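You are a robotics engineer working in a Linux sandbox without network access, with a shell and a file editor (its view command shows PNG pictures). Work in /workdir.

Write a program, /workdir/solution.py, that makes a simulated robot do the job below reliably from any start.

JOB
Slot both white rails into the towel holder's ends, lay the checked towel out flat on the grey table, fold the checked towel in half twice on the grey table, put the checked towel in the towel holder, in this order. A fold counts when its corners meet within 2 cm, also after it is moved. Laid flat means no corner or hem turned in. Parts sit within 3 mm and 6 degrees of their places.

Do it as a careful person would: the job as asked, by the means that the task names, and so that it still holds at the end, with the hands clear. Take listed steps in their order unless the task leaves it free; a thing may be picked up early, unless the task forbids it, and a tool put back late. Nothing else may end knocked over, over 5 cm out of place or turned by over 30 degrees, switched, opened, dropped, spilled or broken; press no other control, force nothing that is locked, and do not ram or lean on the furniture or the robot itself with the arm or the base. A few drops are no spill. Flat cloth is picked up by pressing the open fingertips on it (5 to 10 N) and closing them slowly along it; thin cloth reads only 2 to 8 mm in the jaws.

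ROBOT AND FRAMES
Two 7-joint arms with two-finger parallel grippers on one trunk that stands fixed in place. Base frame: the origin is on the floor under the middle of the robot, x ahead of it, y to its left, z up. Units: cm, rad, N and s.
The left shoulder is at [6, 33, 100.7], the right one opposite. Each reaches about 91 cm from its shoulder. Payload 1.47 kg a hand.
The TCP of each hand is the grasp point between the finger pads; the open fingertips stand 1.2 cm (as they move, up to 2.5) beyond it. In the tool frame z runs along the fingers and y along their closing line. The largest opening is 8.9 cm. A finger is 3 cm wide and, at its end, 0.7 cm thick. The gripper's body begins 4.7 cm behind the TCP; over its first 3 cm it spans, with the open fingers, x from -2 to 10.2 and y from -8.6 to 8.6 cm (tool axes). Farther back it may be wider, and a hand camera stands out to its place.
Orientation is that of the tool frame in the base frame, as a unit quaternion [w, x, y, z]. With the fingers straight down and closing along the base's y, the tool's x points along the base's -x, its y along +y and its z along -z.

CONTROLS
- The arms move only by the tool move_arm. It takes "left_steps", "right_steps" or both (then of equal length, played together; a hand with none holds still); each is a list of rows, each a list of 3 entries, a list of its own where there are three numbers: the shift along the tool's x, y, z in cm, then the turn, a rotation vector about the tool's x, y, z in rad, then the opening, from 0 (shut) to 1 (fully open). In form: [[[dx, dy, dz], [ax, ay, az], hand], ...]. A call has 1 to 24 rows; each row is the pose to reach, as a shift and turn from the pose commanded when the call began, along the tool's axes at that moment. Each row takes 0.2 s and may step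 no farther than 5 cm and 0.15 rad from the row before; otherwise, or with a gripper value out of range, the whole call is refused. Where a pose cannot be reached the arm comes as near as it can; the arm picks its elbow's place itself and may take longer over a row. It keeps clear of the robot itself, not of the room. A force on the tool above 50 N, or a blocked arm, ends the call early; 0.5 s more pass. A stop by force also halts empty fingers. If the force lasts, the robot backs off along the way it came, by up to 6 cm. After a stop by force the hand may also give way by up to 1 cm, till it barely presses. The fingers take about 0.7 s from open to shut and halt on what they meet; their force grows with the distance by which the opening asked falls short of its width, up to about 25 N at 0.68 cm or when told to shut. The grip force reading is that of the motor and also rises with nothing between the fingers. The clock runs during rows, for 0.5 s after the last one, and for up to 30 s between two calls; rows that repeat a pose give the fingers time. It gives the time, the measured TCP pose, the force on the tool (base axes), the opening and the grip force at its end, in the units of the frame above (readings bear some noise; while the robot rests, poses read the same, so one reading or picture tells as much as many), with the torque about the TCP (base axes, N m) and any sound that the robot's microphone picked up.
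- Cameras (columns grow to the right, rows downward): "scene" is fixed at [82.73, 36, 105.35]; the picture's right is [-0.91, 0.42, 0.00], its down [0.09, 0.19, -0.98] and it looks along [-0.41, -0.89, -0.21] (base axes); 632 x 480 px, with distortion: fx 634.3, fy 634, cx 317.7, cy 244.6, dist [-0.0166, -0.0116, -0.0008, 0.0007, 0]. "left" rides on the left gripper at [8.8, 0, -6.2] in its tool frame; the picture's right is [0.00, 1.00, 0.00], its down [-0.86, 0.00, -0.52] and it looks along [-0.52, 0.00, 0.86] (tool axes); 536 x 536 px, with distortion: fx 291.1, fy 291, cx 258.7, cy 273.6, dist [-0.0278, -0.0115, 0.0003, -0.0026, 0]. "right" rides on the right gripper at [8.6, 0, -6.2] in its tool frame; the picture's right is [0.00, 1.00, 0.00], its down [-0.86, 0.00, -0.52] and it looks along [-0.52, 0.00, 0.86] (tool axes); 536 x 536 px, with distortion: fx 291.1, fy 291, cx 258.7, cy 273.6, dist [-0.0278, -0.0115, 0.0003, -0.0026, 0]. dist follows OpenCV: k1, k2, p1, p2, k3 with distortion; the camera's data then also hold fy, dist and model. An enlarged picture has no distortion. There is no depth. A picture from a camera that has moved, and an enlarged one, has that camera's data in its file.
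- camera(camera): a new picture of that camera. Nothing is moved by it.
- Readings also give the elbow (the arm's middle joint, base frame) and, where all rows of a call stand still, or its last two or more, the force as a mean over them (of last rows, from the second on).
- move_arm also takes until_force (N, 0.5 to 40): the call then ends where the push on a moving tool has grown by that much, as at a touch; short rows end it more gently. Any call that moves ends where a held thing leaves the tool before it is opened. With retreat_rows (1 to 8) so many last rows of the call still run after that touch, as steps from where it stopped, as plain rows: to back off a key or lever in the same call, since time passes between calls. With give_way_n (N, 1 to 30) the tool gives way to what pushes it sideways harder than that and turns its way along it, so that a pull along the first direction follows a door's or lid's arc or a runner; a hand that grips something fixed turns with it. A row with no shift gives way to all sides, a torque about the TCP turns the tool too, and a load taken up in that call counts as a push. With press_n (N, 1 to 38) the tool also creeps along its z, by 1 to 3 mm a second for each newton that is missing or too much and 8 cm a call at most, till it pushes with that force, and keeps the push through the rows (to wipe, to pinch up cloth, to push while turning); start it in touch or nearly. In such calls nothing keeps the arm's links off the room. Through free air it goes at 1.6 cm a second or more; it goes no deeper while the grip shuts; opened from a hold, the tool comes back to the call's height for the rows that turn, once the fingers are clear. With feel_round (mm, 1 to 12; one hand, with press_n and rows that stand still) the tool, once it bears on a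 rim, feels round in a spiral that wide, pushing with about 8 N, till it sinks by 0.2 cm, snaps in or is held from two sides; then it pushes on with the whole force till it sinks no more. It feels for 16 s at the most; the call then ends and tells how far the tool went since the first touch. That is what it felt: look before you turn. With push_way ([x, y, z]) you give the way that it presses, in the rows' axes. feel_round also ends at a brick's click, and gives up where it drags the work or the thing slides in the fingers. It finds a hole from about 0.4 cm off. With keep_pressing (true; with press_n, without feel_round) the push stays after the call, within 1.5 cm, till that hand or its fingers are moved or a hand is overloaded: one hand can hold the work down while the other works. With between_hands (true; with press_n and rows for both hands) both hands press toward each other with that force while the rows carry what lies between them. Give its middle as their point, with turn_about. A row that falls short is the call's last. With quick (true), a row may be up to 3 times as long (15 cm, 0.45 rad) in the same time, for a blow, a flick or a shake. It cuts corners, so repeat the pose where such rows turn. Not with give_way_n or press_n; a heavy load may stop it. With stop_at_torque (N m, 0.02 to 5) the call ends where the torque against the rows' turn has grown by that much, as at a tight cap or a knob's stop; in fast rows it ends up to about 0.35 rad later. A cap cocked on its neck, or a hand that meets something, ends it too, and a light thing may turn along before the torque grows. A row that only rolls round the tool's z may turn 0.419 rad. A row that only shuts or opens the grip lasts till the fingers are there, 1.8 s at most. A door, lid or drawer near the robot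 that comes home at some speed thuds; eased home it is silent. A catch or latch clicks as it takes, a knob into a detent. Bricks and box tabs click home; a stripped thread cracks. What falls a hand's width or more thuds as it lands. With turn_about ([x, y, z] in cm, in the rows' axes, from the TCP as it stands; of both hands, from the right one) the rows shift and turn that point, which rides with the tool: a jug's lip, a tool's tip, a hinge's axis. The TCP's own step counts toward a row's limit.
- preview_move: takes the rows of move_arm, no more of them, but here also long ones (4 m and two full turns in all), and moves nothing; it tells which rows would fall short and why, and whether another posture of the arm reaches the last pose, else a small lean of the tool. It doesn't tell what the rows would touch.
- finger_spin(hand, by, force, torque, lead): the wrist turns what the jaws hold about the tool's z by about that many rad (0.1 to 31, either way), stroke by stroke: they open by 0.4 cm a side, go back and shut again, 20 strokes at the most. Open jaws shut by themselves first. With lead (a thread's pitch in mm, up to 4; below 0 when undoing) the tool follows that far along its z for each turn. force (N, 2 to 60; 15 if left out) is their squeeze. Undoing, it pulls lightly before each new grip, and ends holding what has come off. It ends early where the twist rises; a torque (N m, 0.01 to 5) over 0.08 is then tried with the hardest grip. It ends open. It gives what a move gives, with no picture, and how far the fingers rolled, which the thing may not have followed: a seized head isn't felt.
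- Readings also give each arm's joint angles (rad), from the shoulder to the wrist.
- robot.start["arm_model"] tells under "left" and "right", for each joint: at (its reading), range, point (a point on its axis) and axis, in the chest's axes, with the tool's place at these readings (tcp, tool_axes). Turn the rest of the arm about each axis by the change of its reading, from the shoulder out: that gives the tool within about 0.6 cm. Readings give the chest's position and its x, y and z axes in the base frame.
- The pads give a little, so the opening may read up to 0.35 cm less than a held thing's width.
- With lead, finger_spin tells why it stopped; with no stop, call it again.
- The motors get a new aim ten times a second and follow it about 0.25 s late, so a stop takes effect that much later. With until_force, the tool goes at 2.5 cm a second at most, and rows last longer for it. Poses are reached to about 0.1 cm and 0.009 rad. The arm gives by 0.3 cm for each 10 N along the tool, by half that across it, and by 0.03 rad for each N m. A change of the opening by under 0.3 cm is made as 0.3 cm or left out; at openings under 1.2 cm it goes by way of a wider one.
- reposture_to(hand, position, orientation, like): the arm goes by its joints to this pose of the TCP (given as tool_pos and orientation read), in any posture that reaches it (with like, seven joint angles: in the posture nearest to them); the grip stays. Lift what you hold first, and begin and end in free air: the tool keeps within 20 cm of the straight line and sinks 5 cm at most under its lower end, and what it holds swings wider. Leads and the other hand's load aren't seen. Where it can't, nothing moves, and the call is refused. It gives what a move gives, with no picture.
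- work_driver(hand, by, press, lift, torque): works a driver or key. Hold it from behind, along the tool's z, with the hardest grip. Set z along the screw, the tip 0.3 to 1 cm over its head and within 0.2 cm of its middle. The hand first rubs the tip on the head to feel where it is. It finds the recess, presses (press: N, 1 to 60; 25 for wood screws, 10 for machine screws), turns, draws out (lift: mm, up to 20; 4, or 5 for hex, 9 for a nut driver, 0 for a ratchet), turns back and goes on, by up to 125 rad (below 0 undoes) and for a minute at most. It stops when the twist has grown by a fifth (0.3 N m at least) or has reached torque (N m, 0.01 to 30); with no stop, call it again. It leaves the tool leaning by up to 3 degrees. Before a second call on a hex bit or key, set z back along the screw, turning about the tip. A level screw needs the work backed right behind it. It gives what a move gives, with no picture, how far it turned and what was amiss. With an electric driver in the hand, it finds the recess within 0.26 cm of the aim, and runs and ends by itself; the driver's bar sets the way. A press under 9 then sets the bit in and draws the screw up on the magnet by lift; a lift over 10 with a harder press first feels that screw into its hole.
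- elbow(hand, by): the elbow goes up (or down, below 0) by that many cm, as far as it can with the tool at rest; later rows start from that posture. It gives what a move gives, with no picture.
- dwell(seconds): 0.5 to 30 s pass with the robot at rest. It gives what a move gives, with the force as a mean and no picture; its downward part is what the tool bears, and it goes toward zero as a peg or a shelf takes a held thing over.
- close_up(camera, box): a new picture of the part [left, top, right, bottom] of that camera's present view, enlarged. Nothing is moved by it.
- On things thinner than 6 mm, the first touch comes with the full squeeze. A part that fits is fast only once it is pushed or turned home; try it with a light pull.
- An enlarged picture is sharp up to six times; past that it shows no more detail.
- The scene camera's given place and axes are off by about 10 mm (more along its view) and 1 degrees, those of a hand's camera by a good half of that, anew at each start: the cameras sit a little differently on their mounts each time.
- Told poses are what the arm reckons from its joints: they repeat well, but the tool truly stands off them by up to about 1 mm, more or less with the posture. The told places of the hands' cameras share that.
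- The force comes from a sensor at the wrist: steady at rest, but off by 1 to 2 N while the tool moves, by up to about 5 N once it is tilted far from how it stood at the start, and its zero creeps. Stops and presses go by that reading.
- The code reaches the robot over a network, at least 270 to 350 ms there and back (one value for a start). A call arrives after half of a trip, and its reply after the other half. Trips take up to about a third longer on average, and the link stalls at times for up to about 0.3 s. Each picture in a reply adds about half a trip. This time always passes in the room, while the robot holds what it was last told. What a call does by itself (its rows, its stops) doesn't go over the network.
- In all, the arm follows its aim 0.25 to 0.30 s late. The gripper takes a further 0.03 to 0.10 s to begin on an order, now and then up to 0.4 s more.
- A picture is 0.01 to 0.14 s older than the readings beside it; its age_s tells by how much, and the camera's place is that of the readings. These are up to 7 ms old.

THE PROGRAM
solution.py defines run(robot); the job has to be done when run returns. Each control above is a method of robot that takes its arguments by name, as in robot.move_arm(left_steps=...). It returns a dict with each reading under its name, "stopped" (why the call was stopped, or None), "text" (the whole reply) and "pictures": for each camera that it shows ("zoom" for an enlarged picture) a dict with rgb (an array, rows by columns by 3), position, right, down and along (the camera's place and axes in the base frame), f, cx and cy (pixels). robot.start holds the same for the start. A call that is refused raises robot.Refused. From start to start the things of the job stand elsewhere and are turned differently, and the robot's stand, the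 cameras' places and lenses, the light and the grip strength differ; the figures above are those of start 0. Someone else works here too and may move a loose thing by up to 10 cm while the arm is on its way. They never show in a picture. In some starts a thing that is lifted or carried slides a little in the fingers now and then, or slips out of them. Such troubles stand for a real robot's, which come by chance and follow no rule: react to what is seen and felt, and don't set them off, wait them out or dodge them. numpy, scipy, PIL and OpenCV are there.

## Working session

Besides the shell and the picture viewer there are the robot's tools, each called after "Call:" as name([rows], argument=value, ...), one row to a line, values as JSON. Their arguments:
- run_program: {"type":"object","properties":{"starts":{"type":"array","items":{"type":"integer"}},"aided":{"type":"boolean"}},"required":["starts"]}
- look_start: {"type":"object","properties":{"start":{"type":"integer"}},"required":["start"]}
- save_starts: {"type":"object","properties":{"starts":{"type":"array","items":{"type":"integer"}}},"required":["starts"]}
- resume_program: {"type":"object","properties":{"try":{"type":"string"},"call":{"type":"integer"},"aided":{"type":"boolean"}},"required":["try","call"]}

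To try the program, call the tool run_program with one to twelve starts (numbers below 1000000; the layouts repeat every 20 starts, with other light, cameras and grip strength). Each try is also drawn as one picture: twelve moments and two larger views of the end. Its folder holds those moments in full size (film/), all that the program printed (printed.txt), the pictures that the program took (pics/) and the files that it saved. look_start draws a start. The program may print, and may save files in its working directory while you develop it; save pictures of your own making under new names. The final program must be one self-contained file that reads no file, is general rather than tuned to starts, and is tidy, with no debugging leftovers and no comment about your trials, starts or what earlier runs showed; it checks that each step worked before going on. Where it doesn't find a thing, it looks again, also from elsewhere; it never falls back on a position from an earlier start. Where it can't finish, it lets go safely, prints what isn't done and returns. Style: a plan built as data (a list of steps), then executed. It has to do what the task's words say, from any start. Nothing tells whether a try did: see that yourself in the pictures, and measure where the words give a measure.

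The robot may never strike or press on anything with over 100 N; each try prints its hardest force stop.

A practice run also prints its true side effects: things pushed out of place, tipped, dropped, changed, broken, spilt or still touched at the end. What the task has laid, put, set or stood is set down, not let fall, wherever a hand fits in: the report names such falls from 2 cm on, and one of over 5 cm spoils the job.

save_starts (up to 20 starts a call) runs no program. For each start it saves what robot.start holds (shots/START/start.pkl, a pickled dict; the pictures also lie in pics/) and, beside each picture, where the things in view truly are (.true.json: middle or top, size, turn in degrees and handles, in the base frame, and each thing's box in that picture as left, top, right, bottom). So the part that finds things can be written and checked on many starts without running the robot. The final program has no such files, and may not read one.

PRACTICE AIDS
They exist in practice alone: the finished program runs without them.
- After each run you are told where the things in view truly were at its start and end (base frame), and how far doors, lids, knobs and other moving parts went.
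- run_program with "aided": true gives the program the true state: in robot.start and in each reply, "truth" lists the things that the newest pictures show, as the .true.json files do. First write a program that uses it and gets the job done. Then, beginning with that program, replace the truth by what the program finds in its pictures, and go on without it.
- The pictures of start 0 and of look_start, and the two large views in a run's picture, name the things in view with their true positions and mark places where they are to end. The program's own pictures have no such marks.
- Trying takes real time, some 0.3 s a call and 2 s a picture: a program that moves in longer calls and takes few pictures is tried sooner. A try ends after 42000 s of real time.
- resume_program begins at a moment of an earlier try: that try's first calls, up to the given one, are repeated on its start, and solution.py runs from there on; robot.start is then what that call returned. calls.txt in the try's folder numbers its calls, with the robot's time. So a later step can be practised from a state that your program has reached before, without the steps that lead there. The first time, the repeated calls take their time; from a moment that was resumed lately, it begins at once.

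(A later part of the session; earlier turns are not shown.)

```bash
cd /workdir; cat src/20_view.py src/90_plan.py
```

```text
# ---------------------------------------------------------------- pictures

LENS = np.array([8.6, 0.0, -6.4])
CLEAR_TILT = 0.27
CLEAR_WAY = np.array([-math.sin(CLEAR_TILT), 0.0, math.cos(CLEAR_TILT)])


def tone(colours):
    red, green, blue = np.moveaxis(np.log(colours + 4.0), -1, 0)
    return np.stack([red - green, green - blue, green], axis=-1)


class View:
    """A picture of a hand camera. mount (a turn and a shift in the camera's axes) corrects its stated place."""

    def __init__(self, picture, mount, hand_open=True):
        self.hand_open = hand_open
        self.rgb = np.asarray(picture["rgb"])
        self.mount = mount
        self.stated_place = np.array(picture["position"], float)
        self.stated_axes = np.array([picture["right"], picture["down"], picture["along"]], float).T
        self.focal = np.array([picture["f"], picture.get("fy", picture["f"])], float)
        self.middle = np.array([picture["cx"], picture["cy"]], float)
        self.dist = np.array(picture.get("dist", np.zeros(5)), float)
        tones = tone(self.rgb[:int(self.middle[1]):4, ::4].astype(np.float32)).reshape(-1, 3)
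        pale = tones[(tones[:, 0] < 0.13) & (abs(tones[:, 1] - 0.1) < 0.17) & (tones[:, 2] > 4.4)]
        self.table_tone = np.median(pale if len(pale) else tones, axis=0)

    def pose(self, mount=None):
        mount = self.mount if mount is None else mount
        return (self.stated_place + self.stated_axes @ mount[3:],
                self.stated_axes @ Rotation.from_rotvec(mount[:3]).as_matrix())

    def project(self, points, mount=None):
        place, axes = self.pose(mount)
        local = (points - place) @ axes
        x, y = np.moveaxis(np.clip(local[..., :2] / np.maximum(local[..., 2:], 1e-3), -1.3, 1.3), -1, 0)
        k1, k2, p1, p2, k3 = self.dist
        r2 = x * x + y * y
        scale = 1 + r2 * (k1 + r2 * (k2 + r2 * k3))
        bent = np.stack([x * scale + 2 * p1 * x * y + p2 * (r2 + 2 * x * x),
                         y * scale + p1 * (r2 + 2 * y * y) + 2 * p2 * x * y], axis=-1)
        return bent * self.focal + self.middle

    def clear(self, pixels):
        """Which pixels lie inside the picture and beside the hand."""
        height, width = self.rgb.shape[:2]
        x, y = np.moveaxis((pixels - self.middle) / self.focal, -1, 0)
        inside = (pixels > 2).all(-1) & (pixels[..., 0] < width - 3) & (pixels[..., 1] < height - 3)
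        beside = abs(x) < 0.27 if self.hand_open else (abs(x) < 0.14) | (abs(x) > 0.42)
        return inside & ((y < 0.13) | (beside & (y < 0.62)))

    def colours(self, pixels):
        pixels = pixels.astype(np.float32)
        return cv2.remap(self.rgb.astype(np.float32), pixels[..., 0], pixels[..., 1], cv2.INTER_LINEAR,
                         borderMode=cv2.BORDER_REPLICATE)

    def tones(self, points):
        """Redness, yellowness and lightness against the table at a grid of points, and which are in view."""
        pixels = self.project(points)
        return tone(self.colours(pixels)) - self.table_tone, self.clear(pixels)


class Eye:
    """The right hand's camera."""

    def __init__(self, arms):
        self.arms = arms
        self.mount = np.zeros(6)

    def snap(self):
        picture = self.arms.call("camera", camera="right")["pictures"]["right"]
        return View(picture, self.mount, self.arms.width("right") > 8)

    @staticmethod
    def aim_at(target, distance, yaw):
        """A pose that has the target amid the clear part of the picture, as steeply as the arm can."""
        for slant in np.arange(0.0, 1.0, 0.05):
            lean = -CLEAR_TILT * heading(yaw) + slant * outward("right", target)
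            axes = orientation(yaw, lean)
            pos = np.asarray(target) - axes @ (distance * CLEAR_WAY + LENS)
            if stretch("right", pos, axes) <= WRIST_RANGE:
                break
        return Aim(pos, yaw, FULL_GAP, lean)

    def look(self, target, distance, yaw=PI / 2):
        """A picture of the target, from as near to the chosen pose as the arm comes."""
        with contextlib.suppress(OutOfReach):
            self.arms.go({"right": self.aim_at(at_height(target, TABLE_Z), distance, yaw)}, rest=1)
        return self.snap()


class Chart:
    """A square grid over the table, for pictures redrawn as if from straight above. Rows run along x."""

    def __init__(self, centre, half, cell):
        self.cell = cell
        self.origin = np.asarray(centre, float)[:2] - half
        self.size = int(2 * half / cell) + 1
        self.points = self.origin + cell * np.moveaxis(np.indices((self.size, self.size)), 0, -1)

    def draw(self, view, z=TABLE_Z):
        return view.tones(at_height(self.points, z))

    def place(self, pixels):
        """Table coordinates of OpenCV points."""
        return self.origin + self.cell * np.asarray(pixels, float)[..., ::-1]

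    def pixel(self, points):
        return ((np.asarray(points, float)[..., :2] - self.origin) / self.cell)[..., ::-1]

    def disc(self, radius):
        size = 2 * max(1, round(radius / self.cell)) + 1
        return cv2.getStructuringElement(cv2.MORPH_ELLIPSE, (size, size))

    def tidy(self, mask, close, clean):
        """The mask with gaps up to one radius closed and specks up to the other removed."""
        mask = cv2.morphologyEx(mask.astype(np.uint8), cv2.MORPH_CLOSE, self.disc(close))
        return cv2.morphologyEx(mask, cv2.MORPH_OPEN, self.disc(clean)) > 0

    def grown(self, mask, radius):
        return cv2.dilate(mask.astype(np.uint8), self.disc(radius)) > 0

    def patches(self, mask, least_area):
        """The connected parts of a mask, largest first."""
        labels, count = ndimage.label(mask)
        areas = np.bincount(labels.ravel(), minlength=count + 1)[1:] * self.cell**2
        return [labels == k + 1 for k in np.argsort(-areas) if areas[k] >= least_area]

    def box_round(self, mask):
        """Centre, direction of the long side, length and width of the least rectangle round a mask."""
        corners = cv2.boxPoints(cv2.minAreaRect(self.points[mask].astype(np.float32))).astype(float)
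        short, long = sorted([corners[1] - corners[0], corners[2] - corners[1]], key=np.linalg.norm)
        return corners.mean(0), angle_of(long), np.linalg.norm(long), np.linalg.norm(short)

    def fill(self, polygon):
        mask = np.zeros((self.size, self.size), np.uint8)
        cv2.fillPoly(mask, [np.int32(np.round(self.pixel(polygon) * 16))], 1, shift=4)
        return mask > 0


# ---------------------------------------------------------------- the plan

@dataclass
class Step:
    """act raises Trouble unless it has worked. The hands are then freed, and it or an earlier step is done again."""
    name: str
    act: Callable
    free_hands: Callable
    back_to: str = None
    tries: int = 4


def park(arms):
    """Opens both hands, lifts them and takes them away from the work."""
    arms.holding.clear()
    for hand in HANDS:
        arms.go({hand: arms.shifted(hand, 0, FULL_GAP)},
                {hand: arms.shifted(hand, np.array([0, 0, max(0.0, PARKED[hand].pos[2] - arms.pos(hand)[2])]))})
    with contextlib.suppress(OutOfReach):
        arms.go(PARKED)
    for hand in HANDS:
        x, y, z, w = Rotation.from_matrix(orientation(PARKED[hand].yaw)).as_quat()
        with contextlib.suppress(Trouble):
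            arms.call("reposture_to", hand=hand, position=PARKED[hand].pos.tolist(), orientation=[w, x, y, z],
                      like=list(arms.robot.start[hand + "_joint angles"]))


def make_plan(arms):
    eye = Eye(arms)
    work, spreader = HolderWork(arms, eye), Spreader(arms, eye)
    folder = Folder(arms, spreader)
    stower = Stower(arms, folder, work)
    clear, put_down = partial(park, arms), spreader.put_down
    log(keep(arms, eye, work, spreader, folder, stower))
    rails, hang, flat = "find the rails", "take the towel by a corner", "lay the towel flat"
    check_half, check_quarter = "see that the first fold meets", "see that the second fold meets"
    return [
        Step("take the hands aside", partial(arms.go, PARKED), clear),
        Step("calibrate the camera", work.calibrate, clear),
        Step(rails, work.inspect, clear),
        Step("slot the first rail", partial(work.fill, 1), clear, rails, 8),
        Step("slot the second rail", partial(work.fill, 2), clear, rails, 8),
        Step("find room on the table", lambda: spreader.survey(work.holder), clear),
        Step(hang, spreader.take_corner, put_down, hang, 8),
        Step("take the opposite corner", spreader.take_diagonal, put_down, hang, 6),
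        Step("take it by a hem", spreader.take_hem, put_down, hang, 6),
        Step("lay it down by that hem", spreader.lay_back, put_down, hang, 6),
        Step(flat, spreader.lay_flat, put_down, hang, 6),
        Step("pinch its middle", folder.pinch_single, clear, flat),
        Step("fold it in half", partial(folder.fold, FIRST_FOLD), put_down, hang),
        Step(check_half, folder.check_half, clear, hang),
        Step("pinch its new middle", folder.pinch_double, put_down, hang),
        Step("fold it in half again", partial(folder.fold, SECOND_FOLD), put_down, hang),
        Step("look at the holder again", stower.confirm_holder, clear, rails),
        Step(check_quarter, folder.check_quarter, clear, hang),
        Step("slide the folded towel up to the holder", stower.line_up, clear, check_quarter),
        Step("gather its closed edge", stower.scoop, clear, check_quarter),
        Step("draw it into the holder", stower.tow, put_down, check_quarter),
        Step("see that it lies folded in the holder", stower.check, clear, hang),
        Step("take the hands clear", clear, clear),
    ]


def execute(plan):
    """Works through the plan; gives the steps that are left undone."""
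    names, failures, index = [step.name for step in plan], collections.Counter(), 0
    while index < len(plan):
        step = plan[index]
        try:
            log(begin(step))
            step.act()
            index += 1
        except Trouble as trouble:
            print(f"Could not {step.name}: {trouble}.")
            log("TROUBLE", repr(trouble))
            with contextlib.suppress(Trouble):
                step.free_hands()
            failures[step.name] += 1
            if failures[step.name] == step.tries:
                break
            index = names.index(step.back_to or step.name)
    return plan[index:]


def run(robot):
    arms = Arms(robot)
    undone = execute(make_plan(arms))
    if undone:
        with contextlib.suppress(Trouble):
            park(arms)
        print("Not done: " + "; ".join(step.name for step in undone) + ".")
    else:
        print("The rails are slotted, and the folded towel is in the holder.")
```

```bash
cd /workdir; cat src/60_towel.py
```

```text
# ---------------------------------------------------------------- spreading the towel

SIDE = {"left": 1, "right": -1}
PRESS = 7.0
PINCH_GAP, PINCH_DEPTH, PINCH_INSET = 4.3, 4.1, 1.7
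CORNER_DEPTH = {"left": 3.3, "right": PINCH_DEPTH}
HOVER_Z = TABLE_Z + 9
CORNER_DROP, HEM_DROP = 52.0, 47.0
CLOSEST_LOW, CLOSEST_HIGH, UPRIGHT_REACH = 22.0, 13.0, 70.5
EASY_TWIST, SWING_ROWS, DRAG_HALF = 1.7, 6, 14.0
ONE_LAYER, ONE_FOLD, MANY_LAYERS = 0.09, 0.17, 0.65
CAMERAS_INWARD = {"left": PI / 2, "right": 3 * PI / 2}
Needs = collections.namedtuple("Needs", "turns zones spans")
LANE = Needs((-0.05, 0.55), (("anything", 5, (24, 24, 17, 17)), ("low things", 6, (24, 24, 17, 17)), ("tall things", 2, (9, 28, 19, 19))),
             ((SHOULDER["left"], (22, 12), 46, 74), (SHOULDER["right"], (22, -12), 46, 74)))


class TowelHands:
    """The ways in which the hands take cloth up and let it go. turns holds each hand's yaw against the way ahead."""

    def __init__(self, arms):
        self.arms = arms
        self.turns = dict.fromkeys(HANDS, PI)

    def pair(self, spot, half, height, lean=0.0, gap=0.0):
        """Both hands side by side across a spot, their fingertips so high over the table.

        They lean ahead alike: by the given angle, or as far as the reach of either needs.
        """
        points, way = {hand: at_height(spot.at(0, SIDE[hand] * half), TABLE_Z + height) for hand in HANDS}, heading(spot.angle)
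        needed = max(lean_to_reach(hand, points[hand] + [0, 0, 2.5], way=way) @ way for hand in HANDS)
        return {hand: fingertips_at(hand, points[hand], spot.angle + self.turns[hand], gap, max(lean, min(needed, 0.8)) * way)
                for hand in HANDS}

    def work_jaws(self, hands, gaps, **options):
        """Takes the jaws through these openings; opening jaws keep their tips at one height."""
        start = {hand: (self.arms.pos(hand), self.arms.axes(hand)) for hand in hands}
        self.arms.play([{hand: (pos + axes[:, 2] * max(tip_length(gaps[0]) - tip_length(gap), 0), axes, gap)
                         for hand, (pos, axes) in start.items()} for gap in gaps], **options)

    def descend(self, leg, ground=TABLE_Z):
        """Lowers the hands to the cloth; they stop where they meet something."""
        if not self.arms.go(leg, step=1.2, until_force=8) and max(self.arms.fingertips(hand)[2] for hand in leg) > ground + 3:
            self.raise_hands(leg)
            raise Missed("the fingers met something on their way to the towel")

    def pinch(self, places, gap, least=ONE_FOLD, most=math.inf, ground=TABLE_Z):
        """Presses the open fingertips on the cloth and closes them along it. places maps hands to a point and a yaw."""
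        def over(z):
            return {hand: fingertips_at(hand, at_height(point, z), yaw, gap) for hand, (point, yaw) in places.items()}

        arms = self.arms
        arms.go(over(HOVER_Z), rest=1)
        self.descend(over(TABLE_Z + 0.4), ground)
        self.work_jaws(places, [gap, *np.linspace(gap, 1.4, 6), 0.0], press_n=PRESS)
        log("pinch", [(hand, arms.fingertips(hand), arms.width(hand), arms.force(hand)[2], arms.here(hand).lean) for hand in places])
        if any(excess(arms.width(hand), least, most) for hand in places):
            self.work_jaws(places, [0.0, *np.linspace(1.4, gap, 6), gap], press_n=PRESS)
            self.raise_hands(places, HOVER_Z)
            raise Missed("a pinch caught too little cloth or too much")
        arms.holding |= set(places)

    def move(self, *legs, **options):
        """Moves with cloth in the jaws, and makes sure that it is still there."""
        whole_way = self.arms.go(*legs, **options)
        log("  moved", self.arms.readings["t"], [(hand, self.arms.fingertips(hand), self.arms.width(hand)) for hand in sorted(self.arms.holding)])
        if any(self.arms.width(hand) < 0.07 for hand in self.arms.holding):
            raise Slipped("the towel has left the jaws")
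        return whole_way

    def release(self, hands):
        self.arms.holding -= set(hands)
        self.arms.go({hand: self.arms.shifted(hand, 0, PINCH_GAP) for hand in hands})
        self.raise_hands(hands)

    def withdraw(self, hands, gap=1.5, back=4.0):
        """Opens the jaws a little and draws the fingers back along their length."""
        arms = self.arms
        arms.holding -= set(hands)
        arms.go({hand: arms.shifted(hand, 0, gap) for hand in hands})
        with contextlib.suppress(OutOfReach):
            arms.go({hand: arms.shifted(hand, -back * arms.axes(hand)[:, 2]) for hand in hands}, step=1)

    def raise_hands(self, hands, z=HOVER_Z + 6):
        arms = self.arms
        arms.go({hand: arms.shifted(hand, np.array([0, 0, max(0.0, z - arms.fingertips(hand)[2])])) for hand in hands})

    def swing(self, stroke):
        """Swings the hanging towel by this stroke and back at its own pace, so that corners caught in its folds fall out."""
        start = {hand: (self.arms.pos(hand), self.arms.axes(hand)) for hand in self.arms.holding}
        self.arms.play([{hand: (pos + at_height(stroke * (1 - math.cos(phase)) / 2, 0), axes, 0.0) for hand, (pos, axes) in start.items()}
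                        for phase in np.arange(1, 3 * SWING_ROWS + 1) * 2 * PI / SWING_ROWS], quick=True)
        self.arms.call("dwell", seconds=1.0)


class Spreader(TowelHands):
    """Finds the towel, opens it out and lays it flat."""

    def __init__(self, arms, eye):
        super().__init__(arms)
        self.eye = eye
        self.holder = self.table = self.lane = self.where = self.cloth = self.half = None
        self.strung_out = False

    def survey(self, holder):
        """Finds the towel and the free part of the table, and chooses the lane in which it is to lie."""
        middle = np.array([52.0, holder.centre[1] + 40])
        views = [self.eye.look(middle + [0, aside], 55) for aside in (-10, 14)]
        self.holder, self.table = holder, Table(views, middle, holder)
        self.lane = next(self.table.spots(*LANE))
        self.where = self.lane.centre

    def follow(self, holder):
        """Surveys the table afresh if the holder has been moved."""
        if np.linalg.norm(holder.to_world(BOX_CORNERS * HOLDER_SIZE)[:, None] - self.holder.to_world(BOX_CORNERS * HOLDER_SIZE), axis=2).min(1).max() > 1.5:
            self.survey(holder)

    def observe(self, distance=46, z=CLOTH_Z):
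        """The whole towel as seen from above; it is looked for all round where it was last."""
        self.arms.go({"left": PARKED["left"]})
        others = [self.lane.centre, self.holder.centre[:2], self.lane.at(-10, 25), self.lane.at(20), self.lane.at(-20)]
        for _ in range(8):
            try:
                view = self.eye.look(self.where, distance)
                cloth = Cloth(view, self.where, z)
                dump("cloth", (view, self.where))
            except Trouble:
                if not others:
                    raise
                self.where, distance = others.pop(0), 55
                continue
            self.where = cloth.centre
            if cloth.whole:
                self.cloth = cloth
                log("cloth", cloth.centre, cloth.area, [round(c.flaw, 1) for c in cloth.corners()[:4]])
                return cloth
            distance = min(distance + 5, 58)
        raise Trouble("the towel could not be brought into view")

    def glance(self, point, height):
        """The towel near a point, seen from the right while the left hand holds it."""
        self.arms.go({"right": fingertips_at("right", at_height(point + [0, -2], TABLE_Z + height), PI / 2, FULL_GAP)}, rest=1)
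        view = self.eye.snap()
        dump("cloth", (view, point))
        truth()
        return Cloth(view, point)

    def corner_grips(self, hand, corner, extra):
        """The ways to pinch a corner, each a cost, a point, a yaw and the turn that then points the cloth at the other hand.

        The jaws close along an edge, as the weave runs.
        """
        lane, lead, other = self.lane, corner.inward, self.arms.here(HANDS[hand == "left"])
        if hand == "right":
            lead = max([lead, *corner.edges], key=lambda way: way @ (self.arms.fingertips("left")[:2] - corner.tip))
        for (along, across), half_turns in itertools.product((corner.edges, corner.edges[::-1]), (0, 1)):
            point = corner.tip + (CORNER_DEPTH[hand] + extra / 2) * along + (PINCH_INSET + extra) * across
            yaw = nearest_turn(angle_of(along) - PI / 2 + half_turns * PI, easy_yaw(hand, point), 2 * PI)
            aim = fingertips_at(hand, at_height(point, TABLE_Z), yaw, PINCH_GAP)
            tight = 1 - self.table.room(Spot(point, yaw).border(10.5, 4, 7.5, 7.5), "tall things").min()
            far = stretch(hand, aim.pos, orientation(yaw, aim.lean)) - WRIST_RANGE
            crowded = 12 - math.dist(point - LENS[0] * heading(yaw), other.pos[:2] - LENS[0] * heading(other.yaw))
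            easy = easy_yaw(hand, lane.at(-8, SIDE[hand] * 14))
            wanted = nearest_turn(yaw + lane.angle - SIDE[hand] * PI / 2 - angle_of(lead), easy if hand == "left" else yaw, 2 * PI)
            held = np.clip(wanted, easy - EASY_TWIST, easy + EASY_TWIST)
            yield (0.15 * (yaw - easy_yaw(hand, point))**2 + 12 * abs(aim.lean @ along) +
                   1.5 * aim.lean @ aim.lean + max(tight, 0) + max(far, 0) + max(crowded, 0) / 3 + max(2 - self.table.room(point), 0) +
                   abs(wanted - held) + 0.3 * abs(along @ lead)), point, yaw, held - lane.angle

    def pinch_corner(self, hand, find_corners, complaint):
        """Pinches the handiest corner that is found. After a miss it looks again, tries another way and asks less of the grip."""
        tried = []
        for extra, least, most in ((0.0, ONE_FOLD, MANY_LAYERS), (0.0, ONE_LAYER, MANY_LAYERS), (1.2, ONE_LAYER, math.inf)):
            ways = [(2 * corner.flaw + cost + sum(4 * math.cos(yaw - old_yaw)**2 + 1 for old, old_yaw in tried if math.dist(old, point) < 7),
                     point, yaw, turn)
                    for corner in find_corners() for cost, point, yaw, turn in self.corner_grips(hand, corner, extra)]
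            if not ways:
                raise Trouble(complaint)
            cost, point, yaw, self.turns[hand] = min(ways, key=lambda way: way[0])
            log("grip", hand, cost, point, yaw, self.turns[hand])
            with contextlib.suppress(Missed, OutOfReach):
                return self.pinch({hand: (point, yaw)}, PINCH_GAP, least, most)
            self.raise_hands([hand])
            tried.append((point, yaw))
        raise Trouble("the towel's corner cannot be pinched")

    def tips(self, hand, point, height):
        return {hand: fingertips_at(hand, at_height(point, TABLE_Z + height), self.lane.angle + self.turns[hand], 0.0)}

    def abreast(self, ahead, half, height):
        return self.pair(self.lane.moved(ahead), half, height)

    def distances(self, spot, half):
        """How far the hands would be from their shoulders, on either side of a spot."""
        return [np.linalg.norm(spot.at(0, SIDE[hand] * half) - SHOULDER[hand][:2]) for hand in HANDS]

    def nearest(self, ahead, half, least):
        """The place along the lane, no nearer than ahead, that keeps both hands so far from their shoulders."""
        while min(self.distances(self.lane.moved(ahead), half)) < least:
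            ahead += 1
        return ahead

    def fetch(self, cloth):
        """Brings a towel that has fallen in or by the holder back to the lane."""
        arms = self.arms
        points, depth = cloth.chart.points[cloth.mask], ndimage.distance_transform_edt(cloth.mask)[cloth.mask]
        to_rim = abs((abs(self.holder.to_local(at_height(points, TABLE_Z))[:, :2]) - HOLDER_SIZE[:2] / 2).max(1))
        point = points[np.argmax(np.minimum(depth * cloth.chart.cell, 4) + np.minimum(to_rim, 8))]
        self.pinch({"right": (point, closing_yaw("right", point, heading(self.holder.angle)))}, 6.0, ground=RIM_Z)
        self.turns["right"] = PI
        self.move({"right": arms.shifted("right", np.array([0, 0, 45]))}, self.tips("right", self.lane.at(-5, -5), 48), step=3)
        self.put_down()

    def heap_corners(self):
        """The corners of the towel as it lies. If it has been strung out, the end that hung lowest is a true one."""
        cloth = self.observe()
        if (abs(self.holder.to_local(at_height(cloth.centre, TABLE_Z))[:2]) < HOLDER_SIZE[:2] / 2 + 6).all():
            self.fetch(cloth)
            cloth = self.observe()
        self.arms.go({"right": PARKED["right"]})
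        corners, tail = cloth.corners(), cloth.tip_toward(-heading(self.lane.angle))
        return corners + [replace(tail, flaw=min(tail.flaw, 0.4) if self.strung_out else 9.0)]

    def take_corner(self):
        self.pinch_corner("left", self.heap_corners, "no corner of the towel is in sight")
        self.strung_out = False

    def swing_by_corner(self, hand):
        middle = self.lane.at(-6)
        stroke = 24 * SIDE[hand] * left_of(outward(hand, middle))
        self.move({hand: self.arms.shifted(hand, np.array([0, 0, 12]))}, self.tips(hand, middle - stroke / 2, CORNER_DROP + 5), step=3, rest=1)
        self.swing(stroke)

    def take_diagonal(self):
        """Hangs the towel from the left hand, brushes its lowest corner along the table and takes that with the right."""
        line = Spot(self.lane.at(-9, -3), self.lane.angle + 1.1).moved(26)
        self.swing_by_corner("left")
        self.move(self.tips("left", line.at(-39), CORNER_DROP + 4), step=2.5, rest=3)
        self.move(self.tips("left", line.at(-37), CORNER_DROP), self.tips("left", line.at(-21), CORNER_DROP - 6),
                  self.tips("left", line.centre, 28), step=2.5)

        def tail():
            corner = self.glance(line.at(-28), 22).tip_toward(-heading(line.angle))
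            log("tail", corner.tip, corner.flaw, np.linalg.norm(corner.tip - line.centre))
            return [corner] if corner.flaw < TRUE_CORNER or math.dist(corner.tip, line.centre) > 22 else []

        self.pinch_corner("right", tail, "the towel does not hang from a corner")
        if math.dist(self.arms.fingertips("right")[:2], line.centre) < 18:
            self.release(["left"])
            self.move({"right": self.arms.shifted("right", np.array([0, 0, 18]))}, step=3)
            raise Trouble("the left hand had no true corner")

    def tauten(self, spot):
        """Draws the hands apart till the cloth between them pulls; gives half of a span that is just short of that."""
        self.move({"right": self.arms.shifted("right", np.array([0, 0, 8]))}, self.pair(spot, 11.3, 32), step=3)
        self.move(self.pair(spot, 26, 32), step=0.5, until_force=4)
        span = np.linalg.norm(self.arms.fingertips("left") - self.arms.fingertips("right"))
        log("taut", span, self.arms.force("left"), self.arms.force("right"))
        return span / 2 - 0.5

    def lay_flaps(self, spot):
        """Lays the two corners that hang between the hands on the table, and frees the right hand."""
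        line = spot.moved(0, self.half - 24.5)
        self.move(self.pair(line.moved(9), self.half, 30), step=2, rest=3)
        self.move(*[self.pair(line.moved(ahead), self.half, height) for ahead, height in ((7, 27), (-3, 22), (-14, 11))], step=2.5)
        with contextlib.suppress(OutOfReach):
            self.move({**self.tips("left", spot.at(-13, 24), 11), **self.tips("right", spot.at(-15, -11), 2)}, step=2.5)
        self.release(["right"])

    def take_hem(self):
        """Stretches the diagonal, and then trades the right hand's corner for the one next to the left hand's."""
        spot = self.lane.moved(self.nearest(-21, 11, CLOSEST_LOW) + 15)

        def next_corner():
            corners = self.glance(spot.at(4, 3), 30).corners()
            log("flaps", [(np.round(spot.locate(c.tip), 1), c.flaw) for c in corners[:5]])
            return [corner for corner in corners if corner.flaw < 2.3 and np.linalg.norm(corner.tip - spot.at(2, 9)) < 9]

        self.half = self.tauten(spot)
        if self.half > TOWEL_WIDTH / 2:
            self.lay_flaps(spot)
            self.pinch_corner("right", next_corner, "no corner lies next to the held one")
            self.half = self.tauten(spot)
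        if self.half > TOWEL_WIDTH / 2:
            raise Trouble("the corners in hand do not end one hem")

    def hang(self):
        """Lifts the towel clear by both hands and swings it out."""
        self.move(self.abreast(self.nearest(-24, self.half, CLOSEST_LOW) + 14, self.half, HEM_DROP + 1), step=3, rest=1)
        self.swing(-14 * heading(self.lane.angle))

    def lay_back(self):
        """Lays the towel down toward the robot, so that its free hem lies open; the rest piles up at the lane's near end."""
        half, lane = self.half, self.lane
        self.hang()
        start = self.farthest(half, 73)
        run = min(start - 17 - self.nearest(-26, half, CLOSEST_LOW), 36)
        path = [(start - 3, 43.5), (start - 17, 38), (start - 17 - run, 38 - run), (start - 17 - run + min(36 - run, 6), 2)]
        self.move(self.abreast(start, half, HEM_DROP - 1), step=2.5, rest=3)
        self.move(*[self.abreast(ahead, half, height) for ahead, height in path], step=2.5)
        self.release(HANDS)
        self.where = lane.at(start - 15 - run / 2)

    def drag(self, spot, half, distance, hands=HANDS):
        """Presses the closed fingertips on the cloth beside a spot, and draws it so far ahead."""
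        def over(ahead, height, wider=0):
            return {hand: aim for hand, aim in self.pair(spot.moved(ahead), half + wider, height).items() if hand in hands}

        self.turns = dict(CAMERAS_INWARD)
        self.arms.go(over(-5, 20, 3), over(0, 7), rest=1)
        self.descend(over(0, 0.4))
        self.arms.step_through([over(ahead, 0.1) for ahead in [0, 0, *np.linspace(0, distance, min(8 + round(abs(distance)), 22))]], press_n=PRESS)
        log("dragged", [(hand, self.arms.fingertips(hand), self.arms.force(hand), self.arms.here(hand).lean) for hand in hands])
        self.raise_hands(hands)
        self.where = self.where + distance * heading(spot.angle)

    def farthest(self, half, reach):
        """The last place along the lane that keeps both hands within this reach of their shoulders."""
        return max(ahead for ahead in range(-20, 27) if max(self.distances(self.lane.moved(ahead), half)) < reach)

    def lay_away(self, aside):
        """Lays the towel down away from the robot, and undoes the pinches by opening the jaws while they press.

        aside is how far the middle between the hands lies to the left of the towel's.
        """
        def at(ahead, height, lean=0.0):
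            return self.pair(self.lane.moved(ahead, aside), self.half, height, lean)

        start = self.nearest(-33, self.half, CLOSEST_HIGH)
        end = min(self.farthest(self.half, UPRIGHT_REACH - 2), max(start + 47, 15))
        self.move(at(start, 45), step=2, rest=3)
        self.move(at(start + 2, 42), at(start + 14, 36.5), at(end - 2, 3, 0.45), step=2.5)
        self.move(at(end, 0.5, 0.45), at(end, 0.4), step=0.8)
        truth('scene')
        self.arms.holding.clear()
        self.work_jaws(HANDS, [0.0] * 3 + [*np.linspace(1.4, PINCH_GAP + 0.5, 7), PINCH_GAP + 0.5], press_n=PRESS)
        self.raise_hands(HANDS)
        self.where = self.lane.at(end - 19)

    def inset(self, cloth, hem, hand):
        """How far from the towel's side a hand pinches the hem: farther in if that corner is turned in or lies by something."""
        corner = hem.moved(0, SIDE[hand] * TOWEL_WIDTH / 2)
        for inset in PINCH_INSET + np.array([0, 2.7, 4.7])[int(cloth.gap_to(corner.centre) > 1.2):]:
            if self.table.room(corner.moved(-PINCH_DEPTH, -SIDE[hand] * inset).border(4, 4, 1.5, 1.5), "low things").min() > 0.9:
                break
        return inset

    def relay(self, cloth):
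        """Takes the towel by its far hem and lays it out. A hem beyond the upright hands' reach is only drawn nearer."""
        hem = cloth.hem_toward(heading(self.lane.angle))
        if hem is None:
            raise Trouble("the towel's far hem does not lie open")
        insets = {hand: self.inset(cloth, hem, hand) for hand in HANDS}
        aside = (insets["right"] - insets["left"]) / 2
        spot = hem.moved(-PINCH_DEPTH, aside)
        self.half, self.turns = (TOWEL_WIDTH - sum(insets.values())) / 2, dict(CAMERAS_INWARD)
        beyond = max(self.distances(spot, self.half)) - UPRIGHT_REACH
        log("relay", hem.centre, hem.angle, insets, beyond)
        if beyond > 0:
            self.drag(hem.moved(-15), DRAG_HALF - 1.5, -1.1 * beyond - 3)
            raise Missed("the hem was out of reach")
        self.arms.go(self.pair(spot.moved(-5), self.half + 2, 20, gap=PINCH_GAP))
        self.pinch({hand: (spot.at(0, SIDE[hand] * self.half), spot.angle + self.turns[hand]) for hand in HANDS}, PINCH_GAP)
        self.half -= 0.2
        self.move(self.pair(spot.moved(-5), self.half, 12), step=3)
        self.hang()
        self.lay_away(aside)

    def smooth(self, cloth):
        """Draws the towel straight, and to the middle of the lane, by the very edge of its far hem.

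        Where a ridge keeps part of that hem back, one hand draws that part alone.
        """
        right, left = sorted(sorted(cloth.quadrangle()[0], key=lambda corner: self.lane.locate(corner)[0])[2:],
                             key=lambda corner: self.lane.locate(corner)[1])
        hem = Spot((left + right) / 2, angle_of(left - right) - PI / 2)
        right, *between, left = (cloth.outline[np.argsort(np.linalg.norm(cloth.outline - hem.at(0, aside), axis=1))[:20]].mean(0)
                                 for aside in np.linspace(-DRAG_HALF, DRAG_HALF, 9))
        hem = Spot((left + right) / 2, angle_of(left - right) - PI / 2)
        lagging = min(between, key=lambda point: hem.locate(point)[0])
        short = TOWEL_LENGTH / 2 - self.lane.locate(hem.centre)[0]
        log("smooth", hem.centre, hem.angle, np.linalg.norm(left - right), short, hem.locate(lagging))
        if math.cos(hem.angle - self.lane.angle) < 0.9:
            return
        if hem.locate(lagging)[0] < -0.8 and short < 8:
            self.drag(Spot(lagging, hem.angle).moved(-0.8), 0, 1.2 - hem.locate(lagging)[0], ["right"])
        else:
            self.drag(hem.moved(-0.8), DRAG_HALF, np.clip(short, 3, 16))

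    def is_flat(self, cloth):
        corners, stray = cloth.quadrangle()
        sides = np.linalg.norm(corners - np.roll(corners, -1, 0), axis=1)
        log("flat?", sides, stray, [cloth.gap_to(corner) for corner in corners], corners.ravel())
        return (stray < 1.1 and max(cloth.gap_to(corner) for corner in corners) < 1.1 and
                (abs(sides - [TOWEL_LENGTH, TOWEL_WIDTH] * 2) < 1.0).all())

    def lay_flat(self):
        """Lays the towel down and smooths it, again and again, till it is seen to be flat."""
        smoothings = 0
        for _ in range(14):
            cloth = self.observe()
            truth()
            if self.is_flat(cloth):
                return
            try:
                if smoothings:
                    smoothings -= 1
                    self.smooth(cloth)
                else:
                    self.relay(cloth)
                    smoothings = 3
            except (Missed, Slipped):
                self.put_down()
        raise Trouble("the towel does not come to lie flat")

    def string_out(self, hand):
        """Lays the towel that hangs from this hand along the lane, so that its lowest end lies open."""
        start = self.nearest(-27, 0, CLOSEST_LOW)
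        end = max(ahead for ahead in range(-20, 21) if np.linalg.norm(self.lane.at(ahead) - SHOULDER[hand][:2]) < 82)
        self.swing_by_corner(hand)
        self.move(self.tips(hand, self.lane.at(start), CORNER_DROP + 4), step=2.5, rest=3)
        self.move(*[self.tips(hand, self.lane.at(ahead), height)
                    for ahead, height in ((start + 2, CORNER_DROP), (start + 18, CORNER_DROP - 7), (end, 2.5))], step=2.5)
        self.strung_out = True

    def put_down(self):
        """Frees the hands. If one still holds the towel, it first sets it down in the lane."""
        arms = self.arms
        keepers = [hand for hand in HANDS if hand in arms.holding and arms.width(hand) > 0.07][:1]
        arms.holding = set(keepers)
        others = [hand for hand in HANDS if hand not in keepers]
        self.release(others)
        arms.go({hand: PARKED[hand] for hand in others})
        self.where, self.turns = self.lane.centre, dict.fromkeys(HANDS, PI)
        for hand in keepers:
            tips = arms.fingertips(hand)
            way = np.linspace(tips[:2], self.lane.centre, 20)
            spot = way[np.argmax(np.minimum(self.table.room(way, "tall things") - 13, self.table.room(way) - 3).clip(None, 0))]
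            with contextlib.suppress(Slipped):
                if tips[2] < TABLE_Z + 15:
                    self.move(self.tips(hand, spot, 12), self.tips(hand, spot, 2.5), step=2)
                else:
                    self.string_out(hand)
            self.release([hand])
```

```bash
cd /workdir; cat src/70_folds.py src/80_stow.py
```

```text
# ---------------------------------------------------------------- folding the towel

CREASE_GAP, CREASE_INSET = 4.8, 1.8
RIDGE_LIFT = 4.0
TWO_LAYERS = 0.4
BRUSH, LOW_LEAN = 11.0, 0.75
TRY = {"gap": 4.8, "fling": 1}


@dataclass
class Fold:
    """How a fold is made: the hands pinch the crease at both ends, lift it and lay it down toward the robot.

    turn is the hands' yaw against the way ahead, and landing tells what the place needs where the towel is laid.
    lean is how far the hands lie back as the towel first touches: the less it bends there, the less its layers shift.
    """
    turn: float
    lean: float
    landing: Needs


FIRST_FOLD = Fold(PI / 2, 0.6, Needs(
    (0.5, 1.1),
    (("anything", 3.5, (12, 15, 17, 17)), ("low things", 2, (18, 0, 18, 17)), ("tall things", 2, (22, 20, 25, 17))),
    ((SHOULDER["left"], (10, 0), 40, 67), (SHOULDER["right"], (-10, 0), 34, 67), (SHOULDER["right"], (-19, 15), 28, 99),
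     (np.zeros(2), (-19, 15), 28, 99), (SHOULDER["left"], (23, 15), 40, 78), (SHOULDER["right"], (23, -15), 40, 78))))
SECOND_FOLD = Fold(3 * PI / 2, 1.4, Needs(
    (-0.35, 0.1),
    (("anything", 5, (9, 15, 14, 12)), ("low things", 2, (20, 0, 13, 13)), ("tall things", 2, (22, 9, 13, 21))),
    ((SHOULDER["left"], (20, 10), 40, 77), (SHOULDER["right"], (20, -10), 40, 77), (SHOULDER["left"], (-8, 10), 50, 99),
     (SHOULDER["right"], (-8, -10), 45, 99), (np.zeros(2), (-8, 0), 46, 99))))


class Folder(TowelHands):
    """Folds the flat towel. packet is where it lies after a fold, facing along the crease to the left."""

    def __init__(self, arms, spreader):
        super().__init__(arms)
        self.spreader = spreader
        self.packet = self.crease = self.half = self.flap = None

    def find_crease(self, fold):
        """Finds the line that halves the towel's long sides; gives where the hands are to pinch it, along those sides."""
        corners = self.spreader.cloth.quadrangle()[0]
        ends, sides = (corners[[0, 2]] + corners[[1, 3]]) / 2, corners[[0, 3]] - corners[[1, 2]]
        self.crease = Spot(ends.mean(0), nearest_turn(angle_of(ends[1] - ends[0]) - PI / 2, 0))
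        self.half = np.linalg.norm(ends[1] - ends[0]) / 2 - CREASE_INSET
        self.flap = np.linalg.norm(sides, axis=1).mean() / 2
        self.turns = dict.fromkeys(HANDS, fold.turn + nearest_turn(angle_of(sides.sum(0)) - self.crease.angle, 0))
        log("crease", self.crease.centre, math.degrees(self.crease.angle), "skew", 1000 * (self.turns["left"] - fold.turn))
        self.arms.go(self.pair(self.crease, self.half + 4, 21, gap=CREASE_GAP))
        return {hand: (self.crease.at(0, SIDE[hand] * self.half), self.crease.angle + self.turns[hand]) for hand in HANDS}

    def pinch_single(self):
        self.pinch(self.find_crease(FIRST_FOLD), CREASE_GAP)
        truth('scene')

    def pinch_double(self):
        """Raises a ridge in both layers from the edge where they are joined, and then pinches it at the hems."""
        places = self.find_crease(SECOND_FOLD)
        self.pinch({"right": places["right"]}, CREASE_GAP)
        span = 2 * self.half - 3
        lifted = self.crease.at(0, span - math.sqrt(span**2 - RIDGE_LIFT**2) - self.half)
        self.move({"right": fingertips_at("right", at_height(lifted, TABLE_Z + 0.3 + RIDGE_LIFT), places["right"][1], 0.0)}, step=1.4)
        for wider in (0.0, 0.9, 2.0):
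            with contextlib.suppress(Missed):
                self.pinch({"left": places["left"]}, TRY["gap"] + wider, TWO_LAYERS)
                truth('scene')
                return
            truth('scene')
        raise Trouble("the jaws do not catch the lower layer")

    def fold_path(self, landing, lean):
        """The legs that carry the hanging towel to a landing, those that brush it down there, and those of a jerk.

        The jerk takes up the slack that friction would leave in the outer layers.
        """
        crease, drop, low = self.crease, self.flap - 1.2, min(lean, LOW_LEAN)
        end = landing.moved(-drop / 2)
        start = end.moved(drop + BRUSH + 3)
        carry = [self.pair(Spot(crease.centre + share * (start.centre - crease.centre), crease.angle + share * (start.angle - crease.angle)),
                           self.half, drop + 4, share**2 * lean) for share in np.linspace(0, 1, 5)]
        brush = ((drop + BRUSH + 2, drop + 1.2, lean), (drop + 2, drop - 3.5, lean), (9, 3.5, (lean + low) / 2), (7.5, 1.5, low), (13, 3, low))
        jerk = ((3.5, 2, low), (1.5, 1.2, low), (0.5, 1, low), (0, 0.8, low))
        if TRY["fling"] or self.flap < 20:
            brush, jerk = brush[:1], (*np.linspace((drop + 2, drop - 5, lean), (9.5, 4, (lean + low) / 2), round(drop / 7.5)), (7.5, 1.5, low), (7.5, 1.5, low), (10, 2.3, low), (13, 3, low), (13, 3, low)) + jerk
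        return carry, *([self.pair(end.moved(ahead), self.half, height, leant) for ahead, height, leant in part] for part in (brush, jerk))

    def fold(self, fold):
        """Lifts the pinched crease and lays the towel down at the best place that the arms can follow it to."""
        landings = list(self.spreader.table.spots(*fold.landing))
        ways = [(landings[k], fold.lean * (1 - 0.15 * less)) for k, less in
                sorted(itertools.product(range(len(landings)), range(4)), key=lambda way: way[0] + 5 * way[1])]
        landing, lean = next((way for way in ways if self.arms.can_go(*sum(self.fold_path(*way), []))), (landings[0], 0.3))
        log("landing", landing.centre, math.degrees(landing.angle), lean)
        carry, brush, jerk = self.fold_path(landing, lean)
        self.move(carry[0], step=2.5)
        truth('scene')
        self.move(*carry[1:], step=2, rest=3)
        truth('scene')
        self.move(*brush, step=2)
        truth('scene')
        self.arms.step_through(jerk, quick=True)
        truth('scene')
        self.leave(HANDS)
        self.spreader.where, self.packet = landing.centre, Spot(landing.centre, landing.angle + PI / 2)

    def leave(self, hands, gap=1.5):
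        """Lets go of a folded edge, and takes the hands straight up from it."""
        arms = self.arms
        self.withdraw(hands, gap)
        with contextlib.suppress(OutOfReach):
            arms.go({hand: fingertips_at(hand, at_height(arms.fingertips(hand), HOVER_Z + 8), arms.here(hand).yaw, gap) for hand in hands})

    def check_half(self):
        self.check(TOWEL_WIDTH, TOWEL_LENGTH / 2, 36, TABLE_Z + 0.4)

    def check_quarter(self, ground=TABLE_Z):
        self.check(TOWEL_LENGTH / 2, TOWEL_WIDTH / 2, 30, ground + 0.8)

    def check(self, length, width, distance, z):
        cloth = self.spreader.observe(distance, z)
        corners, stray = cloth.quadrangle()
        self.packet = Spot(corners.mean(0), nearest_turn(angle_of((corners[[0, 3]] - corners[[1, 2]]).sum(0)), self.packet.angle))
        dump("packet", self.packet)
        sides = np.linalg.norm(corners - np.roll(corners, -1, 0), axis=1)
        box = cloth.chart.box_round(cloth.mask)
        log("folded", sides, stray, box[2:], corners.ravel())
        truth()
        if stray > 3 or box[2] > length + 4 or box[3] > width + 3:
            raise Trouble("the towel's corners do not meet")


# ---------------------------------------------------------------- putting the folded towel in the holder

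PACKET_LENGTH, PACKET_WIDTH, PACKET_THICKNESS = TOWEL_LENGTH / 2, TOWEL_WIDTH / 2, 0.3
SLIDE_PRESS, SLIDE_LEAD, GATE_GAP = 4.0, 3.5, 4.2
SCOOP_DEPTH, SCOOP_OUTSIDE, FOUR_LAYERS = 4.4, 1.5, 0.36
TOW_HEIGHT, TOW_LEAN, TOW_LENGTH = 9.0, -0.15, 12.0
TAIL_HOME, TAIL_RADIUS = 7.6, 8.0


def packet_border(spot):
    return spot.border(PACKET_LENGTH / 2, PACKET_LENGTH / 2, PACKET_WIDTH / 2, PACKET_WIDTH / 2)


def handier_turn(spots):
    """How far the right wrist must twist to close the jaws along each of these spots, and its yaw against them."""
    return min((max(abs(nearest_turn(spot.angle + turn - easy_yaw("right", spot.centre), 0, 2 * PI)) for spot in spots), turn)
               for turn in (PI / 2, -PI / 2))


@dataclass
class Route:
    """How the folded towel is towed to its home: it comes in askew by bend, and its tail follows an arc."""
    home: Spot
    bend: float

    def tail(self, share):
        """Where the part that trails on the ground is, with this share of the bend still to go."""
        bend = share * self.bend
        return Spot(self.home.at(TAIL_HOME + TAIL_RADIUS * abs(math.sin(bend)), math.copysign(TAIL_RADIUS * (1 - math.cos(bend)), bend)),
                    self.home.angle + bend)

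    def gate(self):
        """Where the towel lies before the holder when the tow begins."""
        entry = self.tail(1)
        rim = max(entry.locate(corner)[0] for corner in rectangle(self.home.centre, self.home.angle, *HOLDER_SIZE[:2]))
        return entry.moved(rim + GATE_GAP + PACKET_LENGTH / 2)

    def tow(self):
        """The hand's places on the way, each with a height and a lean."""
        end = self.home.moved(SCOOP_DEPTH - PACKET_LENGTH / 2)
        return ([(self.tail(1).moved(-3), TOW_HEIGHT, TOW_LEAN)] +
                [(self.tail(share).moved(share - 1 - TOW_LENGTH), TOW_HEIGHT - 2 + 2 * share, TOW_LEAN) for share in np.linspace(1, 0, 6)] +
                [(end.moved(0.3), 3.0, 0.0), (end.moved(-0.2), 1.5, 0.0)])


class Stower(TowelHands):
    """Tows the folded towel into the holder. Its loose end never hangs, so that its layers stay as they are.

    Its spots face from the towel's closed edge, where all layers are joined, to that loose end.
    """

    def __init__(self, arms, folder, work):
        super().__init__(arms)
        self.folder, self.spreader, self.work = folder, folder.spreader, work
        self.route = None

    def confirm_holder(self):
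        self.work.confirm()
        self.spreader.follow(self.work.holder)

    def slide_path(self, gate):
        start = self.folder.packet
        swing = nearest_turn(gate.angle - start.angle, 0, 2 * PI)
        return [Spot(start.centre + share * (gate.centre - start.centre), start.angle + share * swing) for share in np.linspace(0, 1, 7)]

    def route_cost(self, route):
        table, gate = self.spreader.table, route.gate()
        path, edge = self.slide_path(gate), gate.moved(SCOOP_DEPTH / 2 - PACKET_LENGTH / 2)
        spans = [math.dist(point, SHOULDER["right"][:2]) for point in (gate.at(-SLIDE_LEAD), edge.centre)]
        twist = max(handier_turn(path)[0], handier_turn([edge] + [spot for spot, _, _ in route.tow()])[0])
        crowded = max(max(1 - table.room(packet_border(spot), "low things").min(),
                          -table.room(spot.moved(-SLIDE_LEAD).border(9, 9, 11, 11), "tall things").min(), 0) for spot in path[1:])
        return (3 * route.bend**2 + excess(np.array(spans), 25, UPRIGHT_REACH - 1).max()**2 / 2 + 20 * max(twist - 2.2, 0) + 5 * crowded +
                max(1 - table.room(packet_border(gate)).min(), 0)**2 / 4)

    def slide(self, gate):
        """Presses the open fingertips on the towel, and slides it over the table to the gate."""
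        arms, path = self.arms, self.slide_path(gate)
        turn = handier_turn(path)[1]

        def over(spot, z):
            return {"right": fingertips_at("right", at_height(spot.at(-SLIDE_LEAD), z), spot.angle + turn, FULL_GAP)}

        arms.go(over(path[0], HOVER_Z), rest=1)
        self.descend(over(path[0], TABLE_Z + 1.0))
        arms.step_through([over(path[0], TABLE_Z + 0.6)] * 4, press_n=SLIDE_PRESS)
        arms.go(*[over(spot, arms.fingertips("right")[2]) for spot in path[1:]], step=1.5, press_n=SLIDE_PRESS)
        log("slid", arms.fingertips("right"), arms.force("right"), arms.here("right").lean)
        self.raise_hands(["right"])
        self.spreader.where, self.folder.packet = gate.centre, gate

    def line_up(self):
        """Chooses the route into the holder, and slides the towel till it is seen to lie at its gate."""
        holder = self.work.holder
        self.route = min((Route(Spot(holder.centre[:2], holder.angle + half_turns * PI), bend)
                          for half_turns in (0, 1) for bend in np.linspace(-1.5, 1.5, 61)), key=self.route_cost)
        gate = self.route.gate()
        log("route", self.route.home.centre, math.degrees(self.route.home.angle), self.route.bend, gate.centre, self.route_cost(self.route))
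        for _ in range(4):
            packet = self.folder.packet
            log("at gate?", gate.locate(packet.centre), nearest_turn(packet.angle - gate.angle, 0, 2 * PI))
            if math.dist(packet.centre, gate.centre) < 1.2 and math.cos(packet.angle - gate.angle) > 0.995:
                return
            self.slide(gate)
            self.folder.check_quarter()
        raise Trouble("the folded towel does not follow the hand")

    def scoop(self):
        """Gathers all layers at the closed edge into the right hand: one finger pins them, the other comes from outside."""
        arms, wide, edge = self.arms, SCOOP_DEPTH + SCOOP_OUTSIDE, self.folder.packet.moved(-PACKET_LENGTH / 2)
        self.turns["right"] = turn = handier_turn([edge] + [spot for spot, _, _ in self.route.tow()])[1]

        def pose(gap, z):
            """The hand tilts so that the outer finger is on the table while the inner one is on the cloth."""
            thickness = np.interp(gap, [2, wide - 1.5], [PACKET_THICKNESS + 0.15, PACKET_THICKNESS])
            return {"right": fingertips_at("right", at_height(edge.at(SCOOP_DEPTH - gap / 2), z), edge.angle + turn, gap,
                                           math.asin(thickness / (gap + FINGER_THICKNESS)) * heading(edge.angle))}

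        arms.go(pose(wide, HOVER_Z), rest=1)
        self.descend(pose(wide, TABLE_Z + 0.4))
        arms.step_through([pose(gap, TABLE_Z) for gap in [wide] * 4 + [*np.linspace(wide, 1.3, 13)[1:]]], press_n=PRESS)
        log("scooping", arms.fingertips("right"), arms.width("right"), arms.force("right"), arms.here("right").lean)
        self.work_jaws(["right"], [0.0], press_n=PRESS)
        log("scoop", arms.fingertips("right"), arms.width("right"))
        truth('scene')
        if arms.width("right") < FOUR_LAYERS:
            self.let_go(edge.moved(SCOOP_DEPTH), 0.5)
            raise Missed("the jaws did not catch all layers of the folded towel")
        arms.holding.add("right")

    def towing(self, spot, height, lean=0.0, gap=0.0):
        return {"right": fingertips_at("right", at_height(spot.centre, TABLE_Z + height), spot.angle + self.turns["right"], gap,
                                       lean * heading(spot.angle))}

    def let_go(self, spot, height):
        """Opens the jaws with the inner finger standing still, so that the gathered edge unrolls."""
        self.arms.holding.clear()
        self.arms.step_through([self.towing(spot.moved(-gap / 2), height, gap=gap) for gap in [*np.linspace(1.3, 4.8, 6), 4.8, 4.8]])
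        self.raise_hands(["right"])

    def tow(self):
        grip, path = self.folder.packet.moved(SCOOP_DEPTH - PACKET_LENGTH / 2), self.route.tow()
        self.move(self.towing(grip.moved(-0.3), 3), self.towing(grip.moved(-3), TOW_HEIGHT, TOW_LEAN), step=1.5, rest=1)
        truth('scene')
        self.move(*[self.towing(*place) for place in path[:2]], step=1.5)
        truth('scene')
        self.move(*[self.towing(*place) for place in path[2:]], step=1.4, rest=1)
        log("stow force", self.arms.force("right"))
        truth('scene')
        self.let_go(*path[-1][:2])
        self.spreader.where, self.folder.packet = self.route.home.centre, self.route.home

    def check(self):
        """Sees that the towel lies inside the holder, still folded."""
        self.folder.check_quarter(FLOOR_Z)
        log("in holder", self.route.home.locate(self.folder.packet.centre), self.folder.packet.angle - self.route.home.angle)
        corners = at_height(self.spreader.cloth.quadrangle()[0], FLOOR_Z)
        if (abs(self.work.holder.to_local(corners)[:, :2]) > [SLOT_OFFSET, HOLDER_SIZE[1] / 2]).any():
            raise Trouble("the towel is not wholly inside the holder")
```

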